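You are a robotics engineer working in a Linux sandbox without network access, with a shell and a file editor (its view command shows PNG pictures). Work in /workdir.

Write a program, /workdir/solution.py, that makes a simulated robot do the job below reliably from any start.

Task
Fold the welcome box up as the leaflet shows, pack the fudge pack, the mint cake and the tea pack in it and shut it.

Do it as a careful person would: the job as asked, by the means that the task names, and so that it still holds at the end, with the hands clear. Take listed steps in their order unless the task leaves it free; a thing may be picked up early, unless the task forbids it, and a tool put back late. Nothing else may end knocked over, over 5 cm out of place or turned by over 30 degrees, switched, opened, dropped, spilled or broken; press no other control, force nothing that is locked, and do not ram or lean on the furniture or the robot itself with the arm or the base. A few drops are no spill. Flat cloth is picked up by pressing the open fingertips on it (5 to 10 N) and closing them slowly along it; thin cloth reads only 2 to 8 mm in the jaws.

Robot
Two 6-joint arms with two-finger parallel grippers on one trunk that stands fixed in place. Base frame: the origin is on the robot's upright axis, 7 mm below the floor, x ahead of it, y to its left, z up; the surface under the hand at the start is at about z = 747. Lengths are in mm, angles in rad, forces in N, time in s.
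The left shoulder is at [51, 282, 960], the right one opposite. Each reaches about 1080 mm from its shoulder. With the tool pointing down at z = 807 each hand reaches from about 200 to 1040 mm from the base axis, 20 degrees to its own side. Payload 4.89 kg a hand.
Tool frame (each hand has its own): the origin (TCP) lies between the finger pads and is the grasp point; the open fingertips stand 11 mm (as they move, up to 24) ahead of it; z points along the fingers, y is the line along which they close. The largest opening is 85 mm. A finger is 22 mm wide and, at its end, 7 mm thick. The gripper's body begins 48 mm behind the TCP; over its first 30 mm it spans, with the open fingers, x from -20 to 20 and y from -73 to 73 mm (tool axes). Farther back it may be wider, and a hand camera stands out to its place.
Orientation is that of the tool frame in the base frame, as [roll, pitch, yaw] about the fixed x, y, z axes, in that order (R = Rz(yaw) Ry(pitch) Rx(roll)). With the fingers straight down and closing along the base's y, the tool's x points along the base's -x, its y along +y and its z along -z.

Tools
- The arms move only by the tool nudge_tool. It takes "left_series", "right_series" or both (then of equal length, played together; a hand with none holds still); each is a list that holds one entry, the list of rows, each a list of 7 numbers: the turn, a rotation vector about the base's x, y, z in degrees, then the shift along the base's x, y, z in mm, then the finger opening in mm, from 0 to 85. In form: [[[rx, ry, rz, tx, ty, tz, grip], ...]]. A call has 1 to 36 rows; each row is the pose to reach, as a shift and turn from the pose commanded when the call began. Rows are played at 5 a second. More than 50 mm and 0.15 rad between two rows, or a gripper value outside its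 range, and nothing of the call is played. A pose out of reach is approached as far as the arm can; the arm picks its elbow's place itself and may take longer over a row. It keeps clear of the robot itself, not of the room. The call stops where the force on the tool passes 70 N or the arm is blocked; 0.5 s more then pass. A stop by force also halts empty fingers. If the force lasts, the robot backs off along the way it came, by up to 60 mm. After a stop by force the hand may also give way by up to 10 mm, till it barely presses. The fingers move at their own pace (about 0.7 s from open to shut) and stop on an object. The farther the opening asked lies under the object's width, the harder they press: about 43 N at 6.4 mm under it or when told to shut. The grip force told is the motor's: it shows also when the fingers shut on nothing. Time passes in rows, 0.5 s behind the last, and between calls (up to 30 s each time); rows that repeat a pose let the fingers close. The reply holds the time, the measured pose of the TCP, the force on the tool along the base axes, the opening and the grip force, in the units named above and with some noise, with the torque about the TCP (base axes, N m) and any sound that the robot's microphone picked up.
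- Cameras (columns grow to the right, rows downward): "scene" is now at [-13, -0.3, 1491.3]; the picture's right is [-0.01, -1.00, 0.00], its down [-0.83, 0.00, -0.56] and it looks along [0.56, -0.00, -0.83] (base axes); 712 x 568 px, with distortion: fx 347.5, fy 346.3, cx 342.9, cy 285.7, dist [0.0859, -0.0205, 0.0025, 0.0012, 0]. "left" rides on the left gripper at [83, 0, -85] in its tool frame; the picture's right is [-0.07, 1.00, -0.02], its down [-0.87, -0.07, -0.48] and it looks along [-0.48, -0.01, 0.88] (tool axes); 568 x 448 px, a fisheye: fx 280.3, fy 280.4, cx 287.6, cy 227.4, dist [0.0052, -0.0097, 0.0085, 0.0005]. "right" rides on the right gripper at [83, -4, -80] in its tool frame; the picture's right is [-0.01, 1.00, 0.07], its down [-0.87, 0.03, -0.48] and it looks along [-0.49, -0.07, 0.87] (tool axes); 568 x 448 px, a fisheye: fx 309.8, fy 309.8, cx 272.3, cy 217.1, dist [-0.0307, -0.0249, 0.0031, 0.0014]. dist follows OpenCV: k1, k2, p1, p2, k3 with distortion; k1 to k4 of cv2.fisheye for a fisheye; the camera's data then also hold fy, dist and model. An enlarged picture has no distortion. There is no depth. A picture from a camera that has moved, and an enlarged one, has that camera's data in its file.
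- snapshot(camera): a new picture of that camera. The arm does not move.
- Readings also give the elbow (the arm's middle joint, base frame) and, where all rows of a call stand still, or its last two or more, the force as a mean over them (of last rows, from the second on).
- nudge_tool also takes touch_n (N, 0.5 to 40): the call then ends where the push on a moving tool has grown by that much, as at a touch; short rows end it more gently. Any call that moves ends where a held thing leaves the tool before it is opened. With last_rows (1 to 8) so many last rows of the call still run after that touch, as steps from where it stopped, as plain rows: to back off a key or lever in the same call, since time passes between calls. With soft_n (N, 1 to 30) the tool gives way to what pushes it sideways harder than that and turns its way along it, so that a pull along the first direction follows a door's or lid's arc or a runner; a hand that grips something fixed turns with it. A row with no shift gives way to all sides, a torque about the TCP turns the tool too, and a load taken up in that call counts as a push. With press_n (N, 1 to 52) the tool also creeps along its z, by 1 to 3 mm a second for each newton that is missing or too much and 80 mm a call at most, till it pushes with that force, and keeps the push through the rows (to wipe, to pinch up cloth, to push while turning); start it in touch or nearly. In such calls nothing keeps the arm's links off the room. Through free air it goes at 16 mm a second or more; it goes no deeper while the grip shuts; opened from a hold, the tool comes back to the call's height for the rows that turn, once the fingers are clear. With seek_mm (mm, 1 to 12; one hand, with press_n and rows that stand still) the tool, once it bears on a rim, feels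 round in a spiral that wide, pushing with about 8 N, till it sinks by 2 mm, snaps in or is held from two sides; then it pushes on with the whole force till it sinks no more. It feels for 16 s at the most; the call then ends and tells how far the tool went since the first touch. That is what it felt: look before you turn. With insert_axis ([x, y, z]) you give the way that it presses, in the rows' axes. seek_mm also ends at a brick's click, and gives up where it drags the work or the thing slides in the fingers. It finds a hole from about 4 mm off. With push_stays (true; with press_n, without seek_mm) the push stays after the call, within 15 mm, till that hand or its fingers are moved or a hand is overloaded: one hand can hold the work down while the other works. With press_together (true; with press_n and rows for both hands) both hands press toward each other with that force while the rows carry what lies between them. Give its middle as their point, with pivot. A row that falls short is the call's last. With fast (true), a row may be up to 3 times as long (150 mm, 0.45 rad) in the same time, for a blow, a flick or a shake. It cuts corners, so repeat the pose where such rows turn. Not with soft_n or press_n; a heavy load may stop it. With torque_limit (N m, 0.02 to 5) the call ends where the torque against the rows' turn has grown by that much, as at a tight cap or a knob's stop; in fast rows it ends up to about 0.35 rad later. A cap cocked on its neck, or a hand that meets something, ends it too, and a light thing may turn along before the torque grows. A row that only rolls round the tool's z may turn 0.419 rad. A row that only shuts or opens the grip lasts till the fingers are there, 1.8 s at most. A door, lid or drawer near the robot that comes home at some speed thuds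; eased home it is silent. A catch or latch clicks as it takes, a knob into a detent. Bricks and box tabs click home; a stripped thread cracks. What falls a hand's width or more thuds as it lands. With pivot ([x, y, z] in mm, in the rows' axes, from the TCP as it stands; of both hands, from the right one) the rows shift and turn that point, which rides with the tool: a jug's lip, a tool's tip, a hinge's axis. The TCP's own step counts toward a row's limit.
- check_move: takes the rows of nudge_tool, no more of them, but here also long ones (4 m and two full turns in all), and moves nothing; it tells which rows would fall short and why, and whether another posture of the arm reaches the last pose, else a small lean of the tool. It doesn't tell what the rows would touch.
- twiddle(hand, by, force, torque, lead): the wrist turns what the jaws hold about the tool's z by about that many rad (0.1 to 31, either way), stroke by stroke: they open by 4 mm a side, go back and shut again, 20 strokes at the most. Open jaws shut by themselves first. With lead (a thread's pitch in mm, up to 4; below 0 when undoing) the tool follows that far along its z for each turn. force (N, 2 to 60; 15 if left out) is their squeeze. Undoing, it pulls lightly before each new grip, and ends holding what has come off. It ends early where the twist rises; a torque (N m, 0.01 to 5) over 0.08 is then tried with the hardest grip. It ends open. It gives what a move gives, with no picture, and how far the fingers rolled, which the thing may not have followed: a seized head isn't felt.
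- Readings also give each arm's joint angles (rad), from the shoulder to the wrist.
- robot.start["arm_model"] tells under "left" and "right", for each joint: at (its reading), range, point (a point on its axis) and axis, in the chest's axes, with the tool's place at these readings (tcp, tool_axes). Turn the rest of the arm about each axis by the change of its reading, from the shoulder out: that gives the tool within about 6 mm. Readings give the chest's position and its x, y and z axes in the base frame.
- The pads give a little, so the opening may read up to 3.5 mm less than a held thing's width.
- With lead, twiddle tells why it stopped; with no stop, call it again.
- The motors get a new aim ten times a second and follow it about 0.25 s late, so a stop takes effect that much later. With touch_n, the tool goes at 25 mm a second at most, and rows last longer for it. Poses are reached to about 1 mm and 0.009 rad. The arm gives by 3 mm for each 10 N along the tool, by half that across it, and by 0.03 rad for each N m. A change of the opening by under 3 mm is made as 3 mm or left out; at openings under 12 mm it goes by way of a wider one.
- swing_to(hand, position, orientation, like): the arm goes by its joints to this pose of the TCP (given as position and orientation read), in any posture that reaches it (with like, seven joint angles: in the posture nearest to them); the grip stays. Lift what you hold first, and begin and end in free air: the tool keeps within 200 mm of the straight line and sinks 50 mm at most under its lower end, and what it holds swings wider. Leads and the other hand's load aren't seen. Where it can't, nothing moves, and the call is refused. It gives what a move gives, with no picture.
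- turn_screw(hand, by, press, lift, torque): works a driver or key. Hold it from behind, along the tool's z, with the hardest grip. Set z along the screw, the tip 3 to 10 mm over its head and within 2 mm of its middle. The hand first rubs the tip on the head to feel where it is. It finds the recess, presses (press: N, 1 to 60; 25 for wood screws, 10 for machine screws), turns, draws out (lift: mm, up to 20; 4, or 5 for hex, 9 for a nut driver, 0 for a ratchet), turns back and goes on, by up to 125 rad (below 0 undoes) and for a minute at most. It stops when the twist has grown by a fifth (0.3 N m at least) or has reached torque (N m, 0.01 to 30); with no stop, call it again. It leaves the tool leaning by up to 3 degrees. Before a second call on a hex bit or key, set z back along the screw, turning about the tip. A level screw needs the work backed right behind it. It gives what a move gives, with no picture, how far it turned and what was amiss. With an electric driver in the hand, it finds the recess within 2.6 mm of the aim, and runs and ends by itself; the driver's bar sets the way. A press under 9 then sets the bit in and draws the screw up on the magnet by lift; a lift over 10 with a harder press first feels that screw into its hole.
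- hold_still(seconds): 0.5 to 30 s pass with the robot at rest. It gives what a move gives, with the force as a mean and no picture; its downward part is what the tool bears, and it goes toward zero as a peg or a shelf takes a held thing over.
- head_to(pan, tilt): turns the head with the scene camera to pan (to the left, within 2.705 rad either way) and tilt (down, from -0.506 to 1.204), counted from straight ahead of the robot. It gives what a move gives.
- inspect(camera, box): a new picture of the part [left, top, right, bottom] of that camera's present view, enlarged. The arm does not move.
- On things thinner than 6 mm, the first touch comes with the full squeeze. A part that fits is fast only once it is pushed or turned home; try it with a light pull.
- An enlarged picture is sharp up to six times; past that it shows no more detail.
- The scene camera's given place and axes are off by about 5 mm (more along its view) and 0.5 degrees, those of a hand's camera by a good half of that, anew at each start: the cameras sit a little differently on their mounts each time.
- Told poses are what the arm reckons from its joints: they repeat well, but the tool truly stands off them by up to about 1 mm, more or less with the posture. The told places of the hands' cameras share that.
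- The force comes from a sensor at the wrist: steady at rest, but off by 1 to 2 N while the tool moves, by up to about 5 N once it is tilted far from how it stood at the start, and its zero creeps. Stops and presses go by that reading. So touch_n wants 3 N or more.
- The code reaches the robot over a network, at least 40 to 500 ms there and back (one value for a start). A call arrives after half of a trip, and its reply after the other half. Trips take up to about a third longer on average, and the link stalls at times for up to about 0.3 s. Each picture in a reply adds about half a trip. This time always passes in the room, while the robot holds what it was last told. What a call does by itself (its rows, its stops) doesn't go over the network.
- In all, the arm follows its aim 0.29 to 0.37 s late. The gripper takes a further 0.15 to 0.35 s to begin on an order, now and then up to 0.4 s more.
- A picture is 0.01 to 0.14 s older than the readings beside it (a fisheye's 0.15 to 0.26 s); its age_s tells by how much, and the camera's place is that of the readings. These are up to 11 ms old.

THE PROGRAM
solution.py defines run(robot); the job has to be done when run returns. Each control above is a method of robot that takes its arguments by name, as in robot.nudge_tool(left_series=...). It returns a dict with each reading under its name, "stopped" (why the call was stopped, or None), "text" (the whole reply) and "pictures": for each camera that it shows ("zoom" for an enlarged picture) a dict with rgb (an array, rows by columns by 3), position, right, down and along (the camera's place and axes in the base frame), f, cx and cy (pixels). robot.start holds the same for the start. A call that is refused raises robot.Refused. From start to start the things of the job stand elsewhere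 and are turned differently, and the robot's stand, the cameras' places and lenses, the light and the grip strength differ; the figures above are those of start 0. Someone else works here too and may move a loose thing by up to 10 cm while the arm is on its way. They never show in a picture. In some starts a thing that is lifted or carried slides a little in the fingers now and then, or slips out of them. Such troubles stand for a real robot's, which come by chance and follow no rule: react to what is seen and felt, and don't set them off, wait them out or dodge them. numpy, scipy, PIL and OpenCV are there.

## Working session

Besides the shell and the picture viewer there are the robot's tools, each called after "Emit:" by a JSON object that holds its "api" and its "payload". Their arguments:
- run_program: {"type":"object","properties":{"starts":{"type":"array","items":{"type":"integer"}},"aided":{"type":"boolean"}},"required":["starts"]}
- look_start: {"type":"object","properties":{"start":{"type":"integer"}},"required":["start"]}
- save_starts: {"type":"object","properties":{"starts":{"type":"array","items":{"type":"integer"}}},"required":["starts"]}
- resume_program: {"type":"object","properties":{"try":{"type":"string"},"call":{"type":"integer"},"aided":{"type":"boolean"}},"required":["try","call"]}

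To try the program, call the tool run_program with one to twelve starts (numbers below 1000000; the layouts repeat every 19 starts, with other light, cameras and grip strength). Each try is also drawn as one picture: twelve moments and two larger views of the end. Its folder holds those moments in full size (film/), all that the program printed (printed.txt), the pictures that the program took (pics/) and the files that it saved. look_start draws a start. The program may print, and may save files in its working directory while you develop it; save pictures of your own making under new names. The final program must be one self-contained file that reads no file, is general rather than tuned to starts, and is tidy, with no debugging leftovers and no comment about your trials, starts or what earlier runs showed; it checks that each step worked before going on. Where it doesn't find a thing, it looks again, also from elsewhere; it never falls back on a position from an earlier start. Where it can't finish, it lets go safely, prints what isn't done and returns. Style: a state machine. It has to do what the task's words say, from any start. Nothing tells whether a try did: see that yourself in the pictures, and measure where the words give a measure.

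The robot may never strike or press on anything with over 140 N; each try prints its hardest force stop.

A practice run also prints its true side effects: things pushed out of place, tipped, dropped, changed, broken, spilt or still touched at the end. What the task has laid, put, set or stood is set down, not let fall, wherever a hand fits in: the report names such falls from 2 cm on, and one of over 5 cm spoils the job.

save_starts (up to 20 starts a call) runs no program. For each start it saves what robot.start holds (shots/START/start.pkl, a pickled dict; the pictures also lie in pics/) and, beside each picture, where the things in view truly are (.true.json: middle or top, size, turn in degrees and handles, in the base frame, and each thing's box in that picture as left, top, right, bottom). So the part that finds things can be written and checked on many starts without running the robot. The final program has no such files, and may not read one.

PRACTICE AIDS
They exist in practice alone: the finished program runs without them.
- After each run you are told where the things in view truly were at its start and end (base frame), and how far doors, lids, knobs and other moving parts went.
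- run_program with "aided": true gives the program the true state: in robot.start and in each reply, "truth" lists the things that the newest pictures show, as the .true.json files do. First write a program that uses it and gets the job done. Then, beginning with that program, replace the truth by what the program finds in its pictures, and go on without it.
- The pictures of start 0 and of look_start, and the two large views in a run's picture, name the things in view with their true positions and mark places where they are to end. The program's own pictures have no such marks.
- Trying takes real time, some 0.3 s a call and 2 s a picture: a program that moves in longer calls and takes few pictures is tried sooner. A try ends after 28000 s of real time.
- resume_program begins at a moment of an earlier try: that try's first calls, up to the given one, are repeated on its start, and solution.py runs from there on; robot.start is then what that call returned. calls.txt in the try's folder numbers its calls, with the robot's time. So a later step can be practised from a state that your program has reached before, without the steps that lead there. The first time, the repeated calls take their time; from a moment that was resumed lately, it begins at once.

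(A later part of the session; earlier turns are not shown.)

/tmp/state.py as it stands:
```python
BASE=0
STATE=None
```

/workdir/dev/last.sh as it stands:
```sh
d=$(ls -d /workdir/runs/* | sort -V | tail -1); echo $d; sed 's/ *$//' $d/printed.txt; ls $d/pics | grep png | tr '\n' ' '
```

```bash
cd /workdir && sh dev/last.sh
```

```text
/workdir/runs/034_start4
1 4s travel l(-0,45,20.4) F(-1,1,2) r(-1,-143,10.1) F(-0,0,0)
2 6s land r(-1,-143,-0.1) F(-0,0,0)
3 7s bear_down l(-0,45,9.7) F(-1,0,3)
4 8s bear_down l(-0,45,9.2) F(-4,-6,33)
5 10s pry_front_wall l(-1,44,9.2) F(-1,14,29) r(-0,-137,0.1) F(0,-18,8) @525,-20,732,10,t0
6 14s pry_front_wall r(-0,-118,45.8) F(1,-11,6) F=46
7 16s pry_front_wall l(-0,44,9.3) F(-3,-7,31) r(0,-143,40.2) F(-1,0,0) F=19
8 21s stand_front_wall r(-0,-32,23.2) F(-0,0,0)
9 30s stand_front_wall hold
10 33s stand_front_wall r(-0,-126,50.1) F(-1,0,0)
11 35s pry_lid l(30,25,20.3) F(-1,-0,2) r(190,-100,85.6) F(-0,0,-0)
12 38s pry_lid r(117,255,10.4) F(-0,-0,1)
13 39s land r(117,255,-0.1) F(-1,1,1)
14 41s bear_down l(30,25,8.1) F(-1,0,3)
15 42s bear_down l(30,25,7.6) F(-4,-4,24)
16 44s pry_lid r(115,249,0.1) F(2,13,1)
17 48s pry_lid r(116,230,65.4) F(4,11,3) @525,-20,732,9,t0 B=3 Rwing=6 lid=29
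18 51s pry_lid hold B=2 lid=31
19 53s pry_lid r(117,254,24.2) F(-1,-0,-0) B=0 Rwing=1 lid=12
20 54s lift_back_wall r(115,246,3.3) F(-2,5,1)
21 61s lift_back_wall r(115,121,154.5) F(-0,3,-1) B=52 Rwing=5 lid=33
22 64s lift_back_wall hold
23 66s lift_back_wall r(115,231,48.3) F(0,0,-0) @525,-20,732,10,t0 B=19 Rwing=1 lid=13
24 67s travel l(-140,-5,19.9) F(-1,0,2)
25 69s bear_down l(-140,-5,8.9) F(-1,1,3)
26 70s bear_down l(-140,-5,8.2) F(-2,-4,30)
27 78s stand_back_wall r(10,34,29.5) F(3,4,15) B=139 LBe=-5 RBe=-4 lid=16
28 81s stand_back_wall hold B=143 LBe=-14 RBe=-14
29 87s stand_back_wall l(-40,-67,188.1) F(-1,-2,1) B=142 flap=-4 lid=-28
30 90s stand_back_wall hold LBe=-13 RBe=-13
31 94s stand_back_wall l(-141,-5,19.8) F(-2,0,2) B=144 LBe=-17 RBe=-17 lid=-8
32 95s stand_back_wall l(-140,-5,8.4) F(-2,-4,26)
33 98s stand_back_wall r(10,154,51.4) F(-1,-2,-2) B=82 LBe=-5 RBe=-5 flap=-1
34 102s _run_module_as_main r(230,1,89.7) F(-1,0,0)
35 104s travel r(29,-5,16.2) F(0,1,0)
36 106s bear_down r(30,-5,5.5) F(1,1,0)
37 107s bear_down r(30,-5,4.9) F(1,-4,19)
38 114s fold_ears l(-65,-42,20.8) F(-1,1,3) LFe=-1
39 116s fold_ears hold
40 119s fold_ears l(-185,-9,29.4) F(-1,1,2)
41 124s fold_ears l(-65,42,21.1) F(-1,0,3) B=75 LBe=157
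42 126s fold_ears hold B=74
43 128s fold_ears l(-185,11,29.6) F(-0,1,3) LBe=87
44 131s travel r(184,0,39.8) F(-1,0,-2)
45 137s travel l(-30,-5,15.4) F(-0,1,1)
46 138s bear_down l(-30,-5,5.5) F(-0,1,2)
47 139s bear_down l(-30,-5,5.0) F(-3,-4,20)
48 145s fold_ears r(65,-42,22.5) F(-0,1,-2)
49 147s fold_ears hold
50 149s fold_ears r(185,-10,30.6) F(-1,0,-2)
51 154s fold_ears r(65,42,22.6) F(0,-1,-2) B=73 RBe=156
52 156s fold_ears hold
53 158s fold_ears r(185,10,30.3) F(-0,0,-2) RBe=87
54 162s square_walls r(70,-111,45.3) F(-0,1,1)
55 164s square_walls r(70,-74,45.5) F(-1,-0,-0)
56 170s square_walls r(31,130,44.7) F(-0,-2,-2)
57 173s square_walls r(30,73,45.3) F(1,-1,-2) B=91
58 176s square_walls r(240,20,60.5) F(0,0,1) B=82
59 0s _run_module_as_main insp
60 178s travel r(251,-0,10.3) F(-1,0,1)
61 179s land r(250,1,-0.4) F(-1,0,1)
62 181s pry_side_wall l(-30,-5,4.7) F(-3,-5,30)
63 182s pry_side_wall r(245,0,-0.1) F(14,-1,2)
64 187s pry_side_wall r(214,0,54.4) F(6,1,8) @525,-19,732,10,t0 Rinner=51 Rtop=10
65 189s pry_side_wall hold Rinner=52 Rtop=8
66 191s pry_side_wall r(250,-0,24.6) F(-0,0,0) Rinner=26 Rtop=1
67 193s lift_side_wall r(239,0,2.8) F(-0,0,0)
68 199s lift_side_wall r(112,-0,110.1) F(1,0,2) Rinner=51 Router=64 Rtop=11
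69 201s lift_side_wall r(232,-0,39.2) F(-1,-0,0) Rinner=26 Router=28 Rtop=1
70 205s stand_side_wall r(117,0,58.7) F(2,1,-0) RBe=89 Router=89
71 206s roll_side_wall r(117,-1,75.9) F(1,1,-0) Router=87
72 208s roll_side_wall r(109,0,76.2) F(3,0,1) RBe=107 Rinner=27 Router=92 Rtop=4
73 209s roll_side_wall r(102,0,76.1) F(2,-1,1) B=78 RBe=133 Rinner=32 Router=97 Rtop=6
74 211s roll_side_wall r(97,0,74.4) F(1,-0,8) B=75 RBe=142 Rinner=36 Router=100 Rtop=9
75 212s roll_side_wall r(95,1,71.3) F(1,-1,13) B=72 RBe=148 Router=103 Rtop=10
76 213s roll_side_wall r(95,1,67.9) F(-3,-4,25) B=67 RBe=149 Rinner=27 Router=106 Rtop=2
77 0s _run_module_as_main insp

000_left.png 000_right.png 000_scene.png 079_zoom.png 101_zoom.png 
```

```bash
cd /workdir && ls && cat src/10_motion.py
```

```text
__pycache__
dev
pics
runs
shots
solution.py
src
start0
import re

import cv2
import numpy as np
from scipy import ndimage, optimize
from scipy.spatial.transform import Rotation

# The box's own frame has u to the right, v from the front wall to the lid and
# w up from the table, with its origin under the middle of the floor.
LEFT, RIGHT = -1, 1
HAND = {LEFT: "left", RIGHT: "right"}
TOOL_DOWN = np.diag([-1.0, 1.0, -1.0])
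PAD_HALF_WIDTH, PAD_THICK, FINGER_THICK = 11.0, 7.0, 15.0
MM_PER_N = 0.36

CARD = 3.0
MID = CARD / 2
HALF_U, HALF_V, WALL = 103.0, 64.0, 63.0
EAR_U, WING_U = 100.0, 92.0
SIDE_LENGTH, LID, FLAP = 130.5, 124.5, 57.0
RIM = MID + WALL


class StepFailed(Exception):
    """A step did not come out as it should."""


def vec(*values):
    return np.array(values, float)


def cos(degrees):
    return np.cos(np.radians(degrees))


def sin(degrees):
    return np.sin(np.radians(degrees))


def turn(rotvec_degrees):
    return Rotation.from_rotvec(rotvec_degrees, degrees=True).as_matrix()


def steps(first, last, step):
    """Evenly spaced values from first to last, at most step apart."""
    return np.linspace(first, last, int(np.ceil(abs(last - first) / step)) + 1)


def tip_reach(gap):
    """How far the fingertips stand ahead of the TCP at this opening."""
    return np.sqrt(57.5 ** 2 - (gap / 2 - 5.5) ** 2) - 33.0


def tool_axes(pose):
    return turn([pose[3], pose[4], 0]) @ turn([0, 0, pose[5]]) @ TOOL_DOWN


def tcp_of(pose):
    return pose[:3] - tool_axes(pose)[:, 2] * tip_reach(pose[6])


class Frame:
    """A level frame on the table; with heading 0 its v axis is the base's x."""

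    def __init__(self, x, y, z, heading):
        self.origin = vec(x, y, z)
        self.heading = heading
        self.axes = turn([0, 0, heading - 90])

    def to_base(self, points):
        return np.asarray(points, float) @ self.axes.T + self.origin

    def from_base(self, points):
        return (np.asarray(points, float) - self.origin) @ self.axes

    def pose(self, u, v, w, lean=0.0, pitch=0.0, spin=0.0, gap=0.0):
        """A hand pose: the wrist leans to +u by lean and to -v by pitch.

        With no spin the jaws close along u and the camera is on the -v side.
        """
        tilt = self.axes @ vec(pitch, lean, 0)
        return vec(*self.to_base([u, v, w]), tilt[0], tilt[1], self.heading + spin, gap)


class Arms:
    """Moves the hands through poses [fingertips x y z, tilt x y, spin, gap]."""

    def __init__(self, robot):
        self.robot = robot
        self.reply = robot.start
        self.aim = {side: self.measured(side) for side in HAND}

    def read(self, side, what):
        return np.array(self.reply[f"{HAND[side]}_{what}"], float)

    def measured(self, side):
        axes = Rotation.from_euler("xyz", self.read(side, "orientation")).as_matrix()
        gap = float(np.clip(self.read(side, "finger_gap"), 0, 85))
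        tilt = Rotation.align_vectors([axes[:, 2]], [[0, 0, -1]])[0]
        spun = tilt.as_matrix().T @ axes @ TOOL_DOWN
        tips = self.read(side, "position") + axes[:, 2] * tip_reach(gap)
        spin = np.degrees(np.arctan2(spun[1, 0], spun[0, 0]))
        return vec(*tips, *tilt.as_rotvec(degrees=True)[:2], spin, gap)

    def move(self, side, *poses, **options):
        return self.move_both({side: list(poses)}, **options)

    def move_both(self, paths, speed=220.0, **options):
        """Plays the paths together. Returns True if a touch ended them."""
        rows = self._rows(paths, speed)
        for first in range(0, len(rows), 36):
            batch = rows[first:first + 36]
            series = {f"{HAND[side]}_series": [[self._row(side, row[side]) for row in batch]] for side in paths}
            self.reply = self.robot.nudge_tool(**series, **options)
            stopped = self.reply["stopped"]
            if not stopped:
                self.aim.update(batch[-1])
                continue
            touched = "touch_n" in options and "as was asked" in stopped
            for side in HAND:
                line = [self.aim[side]] + [row[side] for row in batch if side in row]
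                on_line = touched and side in paths
                self.aim[side] = self._nearest(side, line) if on_line else vec(*self.measured(side)[:6], line[-1][6])
            if touched:
                return True
            raise StepFailed(stopped)
        return False

    def shift(self, side, offset, **options):
        return self.move(side, self.shifted(side, offset), **options)

    def shifted(self, side, offset):
        return self.aim[side] + vec(*offset, 0, 0, 0, 0)

    def grip(self, side, gap):
        pose = vec(*self.aim[side][:6], gap)
        self.move(side, *[pose] * 6)
        return float(self.read(side, "finger_gap"))

    def wait(self, seconds):
        self.reply = self.robot.hold_still(seconds=seconds)

    def _rows(self, paths, speed):
        rows, here = [], {side: self.aim[side] for side in paths}
        for index in range(max(map(len, paths.values()))):
            there = {side: path[min(index, len(path) - 1)] for side, path in paths.items()}
            count = 1
            for side in paths:
                change = there[side] - here[side]
                angle = np.hypot(np.hypot(*change[3:5]), change[5]) + 0.4 * min(np.hypot(*change[3:5]), abs(change[5]))
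                count = max(count, int(np.ceil(max(np.linalg.norm(change[:3]) * 5 / speed, angle / 8.4))))
            for k in range(1, count + 1):
                rows.append({side: here[side] + (there[side] - here[side]) * k / count for side in paths})
            here = there
        return rows

    def _row(self, side, pose):
        start = self.aim[side]
        rotation = Rotation.from_matrix(tool_axes(pose) @ tool_axes(start).T).as_rotvec(degrees=True)
        return [float(x) for x in (*rotation, *(tcp_of(pose) - tcp_of(start)), np.clip(pose[6], 0, 85))]

    def _nearest(self, side, line):
        """The pose on the commanded line at which the hand has stopped."""
        tips, options = self.measured(side)[:3], []
        for a, b in zip(line, line[1:]):
            way = (b - a)[:3]
            options.append(a + (b - a) * np.clip((tips - a[:3]) @ way / (way @ way + 1e-9), 0, 1))
        return min(options, key=lambda pose: np.linalg.norm(pose[:3] - tips))
```

```bash
cd /workdir && cat src/50_job.py && cat dev/hooks.py dev/main.py dev/build.sh dev/last.sh; ls dev src runs
```

```text
WING_SLANT, WING_CHORD, SIDE_CHORD = 20.3, 172.0, 123.5


class Job:
    def __init__(self, robot):
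        self.robot = robot
        self.arms = Arms(robot)
        self.box = None

    def place(self, side):
        return self.box.from_base(self.arms.measured(side)[:3])

    def force(self, side):
        return self.arms.read(side, "force") @ self.box.axes

    def over(self, side, pose, height):
        """A path that rises, crosses at this height and sinks to the pose."""
        level = self.box.origin[2] + height
        up, across = self.arms.aim[side].copy(), pose.copy()
        up[2], across[2] = max(up[2], level), max(pose[2], level)
        return [up, across, pose]

    def travel(self, goals, height):
        self.arms.move_both({side: self.over(side, pose, height) for side, pose in goals.items()})

    def bear_down(self, side, newtons):
        """Lowers a hovering hand onto what is under it and leans on that."""
        if not self.arms.shift(side, (0, 0, -25), touch_n=4):
            raise StepFailed("nothing to hold down under the hand")
        self.arms.shift(side, (0, 0, -newtons * MM_PER_N), speed=40)

    def land(self, side):
        """Sets hovering fingertips on the table; returns their height."""
        depth = self.box.from_base(self.arms.aim[side][:3])[2] + 3
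        if self.arms.shift(side, (0, 0, -depth), touch_n=4):
            return self.place(side)[2] - 1.0
        return 0.3

    def on_floor(self, side, height=16.0):
        return self.box.pose(side * 30, -5, height, lean=side * 15, spin=side * 90)

    def on_side_wall(self, side):
        return self.box.pose(side * 140, -5, 20, lean=side * 35, spin=side * 90)

    def pry_front_wall(self):
        arms, pose = self.arms, self.box.pose
        self.travel({LEFT: pose(0, 45, 20, lean=-40, spin=-90), RIGHT: pose(0, -143, 10, gap=30)}, 60)
        ground = self.land(RIGHT)
        self.bear_down(LEFT, 36)

        def edge(angle, bite):
            return pose(0, -HALF_V - PAD_HALF_WIDTH - (WALL - bite) * cos(angle) - MID * sin(angle),
                        ground + (WALL - bite) * sin(angle) + MID * (1 - cos(angle)), gap=30)

        hold = arms.aim[LEFT]
        brace = arms.shifted(LEFT, self.box.axes @ vec(0, -7, 0))
        arms.move_both({RIGHT: [edge(0, 0), edge(0, 8), edge(0, 8)], LEFT: [hold, brace]}, speed=25)
        arms.move(RIGHT, *[edge(a, np.interp(a, [20, 50], [8.5, 4])) for a in steps(2.5, 50, 2.5)])
        arms.move_both({RIGHT: [edge(50, 0), edge(45, -10), pose(0, -143, 40)], LEFT: [hold]}, speed=60)

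    def stand_front_wall(self):
        arms, pose = self.arms, self.box.pose
        path = [pose(0, -142, 4)]
        for angle in steps(20, 156, 8):
            reach = WALL if angle < 90 else 48
            height = max(4, WALL * sin(angle) - 15) if angle < 90 else MID + 48 * sin(angle) - MID * cos(angle)
            path.append(pose(0, -HALF_V - PAD_HALF_WIDTH - reach * cos(angle) - MID * sin(angle), height))
        arms.move(RIGHT, *path)
        arms.wait(9)
        arms.move(RIGHT, *path[-2:5:-2], pose(0, -125, 50))

    def pry_lid(self, side=RIGHT):
        arms, pose = self.arms, self.box.pose
        slant, radius = WING_SLANT, 112.0
        normal = vec(side * sin(slant), cos(slant), 0)

        def edge(angle, bite, ground):
            spot = vec(side * 111, HALF_V + WALL + radius * cos(angle) + MID * sin(angle), ground + radius * sin(angle))
            inward = vec(normal[0], normal[1] * cos(angle), normal[1] * sin(angle))
            return pose(*(spot + normal * PAD_HALF_WIDTH - inward * bite), spin=-side * slant)

        arms.move_both({-side: self.over(-side, pose(side * 30, 25, 20, lean=-side * 30, spin=-side * 90), 20),
                        side: self.over(side, pose(side * 190, -100, 85), 85)})
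        arms.move(side, pose(side * 190, 200, 60), edge(0, -6, 40), edge(0, -6, 10))
        ground = self.land(side)
        self.bear_down(-side, 28)
        arms.move(side, edge(0, -6, ground), edge(0, 4, ground), speed=25)
        arms.move(side, *[edge(a, 4, ground) for a in steps(1, 36, 2)])
        arms.wait(2)
        arms.move(side, edge(24, 3, ground), edge(14, 0, ground), edge(12, -8, ground), speed=80)

    def wing_edge(self, side, angle, overlap, clear=0.0):
        """The finger behind the far edge of a wing while the lid stands at this angle."""
        v = HALF_V + WING_CHORD * cos(angle) + MID * sin(angle) + PAD_HALF_WIDTH * cos(WING_SLANT) + clear
        return self.box.pose(side * 115, v, WING_CHORD * sin(angle) - overlap, spin=-side * WING_SLANT * max(cos(angle), 0),
                             lean=side * np.interp(angle, [15, 50], [0, 20]))

    def lift_back_wall(self, side=RIGHT):
        arms = self.arms
        arms.move(side, self.wing_edge(side, 7, 19, 9), self.wing_edge(side, 7, 19), speed=40)
        arms.move(side, *[self.wing_edge(side, a, np.interp(a, [20, 75], [19, 12])) for a in steps(8, 75, 2.5)])
        arms.wait(2)
        arms.move(side, *[self.wing_edge(side, a, 15) for a in (62, 50, 38)], self.wing_edge(side, 24, 22))

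    def stand_back_wall(self, side=RIGHT):
        arms, pose = self.arms, self.box.pose
        self.travel({-side: self.on_side_wall(-side)}, 25)
        self.bear_down(-side, 28)

        def on_wall(angle, reach=48.0, u=10.0, pitch=-22.0, spin=90.0):
            return pose(side * u, HALF_V + PAD_HALF_WIDTH + reach * cos(angle) + MID * sin(angle),
                        MID + reach * sin(angle) - MID * cos(angle) + 1, pitch=pitch, spin=side * spin)

        def before_flap(angle, clear=0.0):
            return pose(-side * 40, 12 + (LID + FLAP) * cos(angle) - PAD_HALF_WIDTH - clear,
                        36 + (LID + FLAP) * sin(angle) - np.interp(angle, [115, 160], [16, 26]), lean=-side * 10, spin=-side * 90)

        arms.move(side, *[self.wing_edge(side, a, np.interp(a, [40, 90], [22, 16])) for a in steps(26, 112, 6)],
                  on_wall(118, 150, 90, -10, 20), on_wall(122, 110, 50, -12, 45), on_wall(126, 50, 10, -15, 90),
                  *[on_wall(a) for a in steps(134, 157, 8)])
        arms.wait(2)
        round_wing = [pose(-side * 205, -5, 45, lean=-side * 25, spin=-side * 90), pose(-side * 205, -195, 80, lean=-side * 10, spin=-side * 90)]
        arms.move(-side, *round_wing, before_flap(162, 20), *[before_flap(a) for a in steps(162, 112, 3.5)])
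        arms.wait(2)
        arms.move(-side, before_flap(118, 30), before_flap(130, 90), *round_wing[::-1], self.on_side_wall(-side))
        arms.shift(-side, (0, 0, -20), speed=40)
        arms.move(side, *[on_wall(a, pitch=np.interp(a, [100, 140], [-36, -22])) for a in steps(145, 70, 8)], on_wall(0, 80, pitch=-36) + vec(0, 0, 50, 0, 0, 0, 0))

    def fold_ears(self, side):
        arms, pose = self.arms, self.box.pose
        for end in (-1, 1):
            def finger(u, v, w=22.0):
                return pose(side * u, end * v, w, lean=side * 55, pitch=max(0, 8 * end))

            def sweep(angle):
                return finger(EAR_U + 42 * cos(angle) + MID * sin(angle) + 5,
                              HALF_V + 1 - 42 * sin(angle) + MID * cos(angle) + PAD_HALF_WIDTH * np.clip(2 * cos(angle), -1, 1))

            arms.move(side, finger(185, 0, 30), finger(180, 102), finger(147, 102), *[sweep(a) for a in steps(0, 165, 12)])
            arms.wait(1.5)
            arms.move(side, *[sweep(a) for a in steps(140, 80, 20)], finger(185, 10, 30))

    def square_walls(self, side=RIGHT):
        arms, pose = self.arms, self.box.pose
        upright = HALF_V + MID + PAD_HALF_WIDTH - 2

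        def behind(v, u=30.0):
            return pose(side * u, v, 45, pitch=-36, spin=side * 90)

        arms.move(side, pose(side * 225, 20, 60), pose(side * 130, -110, 80), pose(side * 70, -110, 45))
        arms.move(side, pose(side * 70, -upright, 45), pose(side * 70, -upright, 45), speed=50)
        arms.move(side, pose(side * 70, -110, 45), pose(side * 130, -110, 80), pose(side * 225, 20, 60, spin=side * 90), behind(130, 225), behind(130))
        arms.move(side, behind(upright - 2), behind(upright - 2), speed=50)
        arms.move(side, behind(130), behind(130, 225), pose(side * 240, 20, 60, spin=side * 90))

    def pry_side_wall(self, side):
        arms, pose = self.arms, self.box.pose
        radius = 64.5

        def edge(angle, bite, ground):
            u = HALF_U + SIDE_LENGTH - radius + PAD_HALF_WIDTH + (radius - bite) * cos(angle) + MID * sin(angle)
            return pose(side * u, 0, ground + (radius - bite) * sin(angle) + MID * (1 - cos(angle)), spin=side * 90)

        self.travel({side: edge(0, -6, 10)}, 40)
        ground = self.land(side)
        self.arms.shift(-side, (0, 0, -34 * MM_PER_N), speed=40)
        arms.move(side, edge(0, -6, ground), edge(0, 5.5, ground), speed=25)
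        arms.move(side, *[edge(a, np.interp(a, [35, 60], [5.5, 4]), ground) for a in steps(2, 60, 3)])
        arms.wait(1.5)
        arms.move(side, edge(45, 2, ground), edge(30, -1, ground), edge(20, -10, ground), speed=80)

    def lift_side_wall(self, side):
        arms, pose = self.arms, self.box.pose

        def edge(angle, clear=0.0):
            u = HALF_U + SIDE_CHORD * cos(angle) + MID + PAD_HALF_WIDTH + clear
            return pose(side * u, 0, max(2, SIDE_CHORD * sin(angle) - np.interp(angle, [25, 70], [24, 14])), spin=side * 90)

        arms.move(side, edge(0, 8), edge(12, 2), speed=50)
        arms.move(side, *[edge(a) for a in steps(15, 92, 3)])
        arms.move(side, edge(75), edge(55), edge(40), edge(30, 10))

    def corner(self, side, u, w, lean=0.0, inset=0.0):
        """The pose with the inner corner of the fingertips, or a spot inset from it, at u, w."""
        arm = PAD_HALF_WIDTH - inset
        return self.box.pose(side * (u + arm * cos(lean)), 0, w - arm * sin(lean), lean=side * lean, spin=side * 90)

    def stand_side_wall(self, side):
        def behind_wall(angle):
            return self.corner(side, HALF_U + 57 * cos(angle) + MID * sin(angle), MID + 57 * sin(angle), np.interp(angle, [55, 90], [32, 0]))

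        self.arms.move(side, self.corner(side, 225, 30, 32), self.corner(side, 190, 30, 32), *[behind_wall(a) for a in steps(30, 89, 5)])

    def roll_side_wall(self, side):
        arms, pose = self.arms, self.box.pose

        def corner(*place):
            return self.corner(side, *place)

        arms.move(side, corner(105.5, 76), speed=40)
        for place in ((97, 76), (91, 75), (86, 71), (85, 65), (86, 57)):
            arms.move(side, corner(*place), speed=15)


# ---------------- dev hooks
np.set_printoptions(precision=1,suppress=True,linewidth=200)
SH={'welcome box ':'','left ':'L','right ':'R',' wall':'','front':'F','back':'B',' ear':'e','lid wing':'wing','tuck ':''}
class Spy:
    def __init__(s,robot):
        s._r=robot; s.start=robot.start; s.Refused=robot.Refused; s.n=BASE; s.job=None; s.T={}; s.shown={}; s.take(robot.start)
    states={}
    def keep(s):
        j=s.job
        s.states[s.n]=dict(aim={k:v.tolist() for k,v in j.arms.aim.items()},box=None if j.box is None else [*map(float,j.box.origin),float(j.box.heading)])
    def take(s,r):
        out=[]
        for o in r.get('truth') or []:
            n=o['name']; s.T[n]=o
            if 'now' in o:
                n=n.replace('wall top','top')
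                for a,b in SH.items(): n=n.replace(a,b)
                if abs(o['now']-s.shown.get(n,0))>.7: s.shown[n]=o['now']; out.append(f"{n}={o['now']:.0f}")
            elif n=='welcome box':
                t='@%d,%d,%d,%d,t%d'%(*o['centre'],o['yaw']+90,o['tilt'])
                if t!=s.shown.get(n): s.shown[n]=t; out.append(t)
        return ' '.join(sorted(out))
    def __getattr__(s,name):
        f=getattr(s._r,name)
        def call(**kw):
            import sys
            s.keep(); r=f(**kw); s.n+=1; fr=sys._getframe(1)
            while fr.f_back and not isinstance(fr.f_locals.get('self'),Job): fr=fr.f_back
            t=''; b=s.job.box
            if name in('nudge_tool','hold_still') and b is not None:
                old=s.job.arms.reply; s.job.arms.reply=r
                for side,h in HAND.items():
                    if h+'_series' in kw:
                        t+=' %s(%.0f,%.0f,%.1f) F(%.0f,%.0f,%.0f)'%(h[0],*b.from_base(s.job.arms.measured(side)[:3]),*(np.array(r[h+'_force'])@b.axes))+(' g%.1f/%.0f'%(r[h+'_finger_gap'],r[h+'_grip_force']) if r[h+'_finger_gap']>.5 and r[h+'_grip_force']>2 else '')
                s.job.arms.reply=old
            extra=[l for l in r['text'].split('\n') if not re.match(r'(clock|left_|right_|chest|head|(left|right) joints|[\d.]+ times)',l) and 'as was asked' not in l and l]
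            print(f"{s.n} {r.get('clock',0):.0f}s {fr.f_code.co_name}{'' if name=='nudge_tool' else ' '+name[:4]}{t}",s.take(r),*extra)
            return r
        return call
def true_box(job):
    b=job.robot.T['welcome box']; job.box=Frame(*b['centre'][:2],b['centre'][2]-1.5 if job.box is None else job.box.origin[2],b['yaw']+90)
def zoom(job,half=80,at=(0,30,50)):
    if not hasattr(job,'sc'): job.sc=job.robot.start['pictures'].get('scene') or job.robot.snapshot(camera='scene')['pictures']['scene']
    c=job.sc; q=job.box.to_base(at)-c['position']; z=q@c['along']; x=q@c['right']/z*c['f']+c['cx']; y=q@c['down']/z*c['f']+c['cy']; half*=c['f']/330
    job.robot.inspect(camera='scene',box=[int(x-half),int(y-half*.8),int(x+half),int(y+half*.8)])
def run(robot):
    try:
        spy=Spy(robot); job=Job(spy); spy.job=job
        if STATE:
            job.arms.aim={int(k):np.array(v) for k,v in STATE['aim'].items()}
            if STATE['box']: job.box=Frame(*STATE['box'])
        main(job)
    except Exception:
        import traceback; print(traceback.format_exc())
    import json; spy.keep(); json.dump(spy.states,open('states.json','w'))
    print(' '*3000)
def main(j):
    A=j.arms; true_box(j); P=j.box.pose
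    j.pry_front_wall(); j.stand_front_wall(); true_box(j); j.pry_lid(); j.lift_back_wall(); j.stand_back_wall(); true_box(j)
    P=j.box.pose
    A.move(RIGHT,P(230,155,60,pitch=-20,spin=90),P(230,0,90,spin=90))
    j.travel({RIGHT:j.on_floor(RIGHT)},90); j.bear_down(RIGHT,22); true_box(j)
    j.fold_ears(LEFT)
    j.travel({RIGHT:P(185,0,40,lean=30,spin=45)},40); j.travel({LEFT:j.on_floor(LEFT)},90); j.bear_down(LEFT,22); true_box(j)
    j.fold_ears(RIGHT); j.square_walls(); true_box(j); zoom(j)
    j.pry_side_wall(RIGHT); j.lift_side_wall(RIGHT); true_box(j); j.stand_side_wall(RIGHT); j.roll_side_wall(RIGHT); zoom(j)
cd /workdir
python3 - "$@" <<'P' > /tmp/state.py
import sys,json,glob
if len(sys.argv)>2:
    d=glob.glob(f'runs/{sys.argv[1]}*')[0]
    print('BASE=%s\nSTATE=%r'%(sys.argv[2],json.load(open(d+'/states.json'))[sys.argv[2]]))
else: print('BASE=0\nSTATE=None')
P
cat src/*.py dev/hooks.py /tmp/state.py dev/main.py > solution.py; python3 -m py_compile solution.py; date
d=$(ls -d /workdir/runs/* | sort -V | tail -1); echo $d; sed 's/ *$//' $d/printed.txt; ls $d/pics | grep png | tr '\n' ' '
dev:
build.sh
e1.py
hooks.py
last.sh
lib0.py
main.py
rect0.py

runs:
002_start0
003_start16
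004_start16
005_start16
006_start16
007_start16
008_start16
009_start16
010_start16
011_start16
012_start16
013_start4
013_start9
014_start4
015_start4
016_start4
017_start4
018_start4
019_start4
020_start4
021_start4
022_start4
023_start4
024_start4
025_start4
026_start4
027_start4
028_start4
029_start4
030_start4
031_start4
032_start4
033_start4
034_start4

src:
10_motion.py
50_job.py
```

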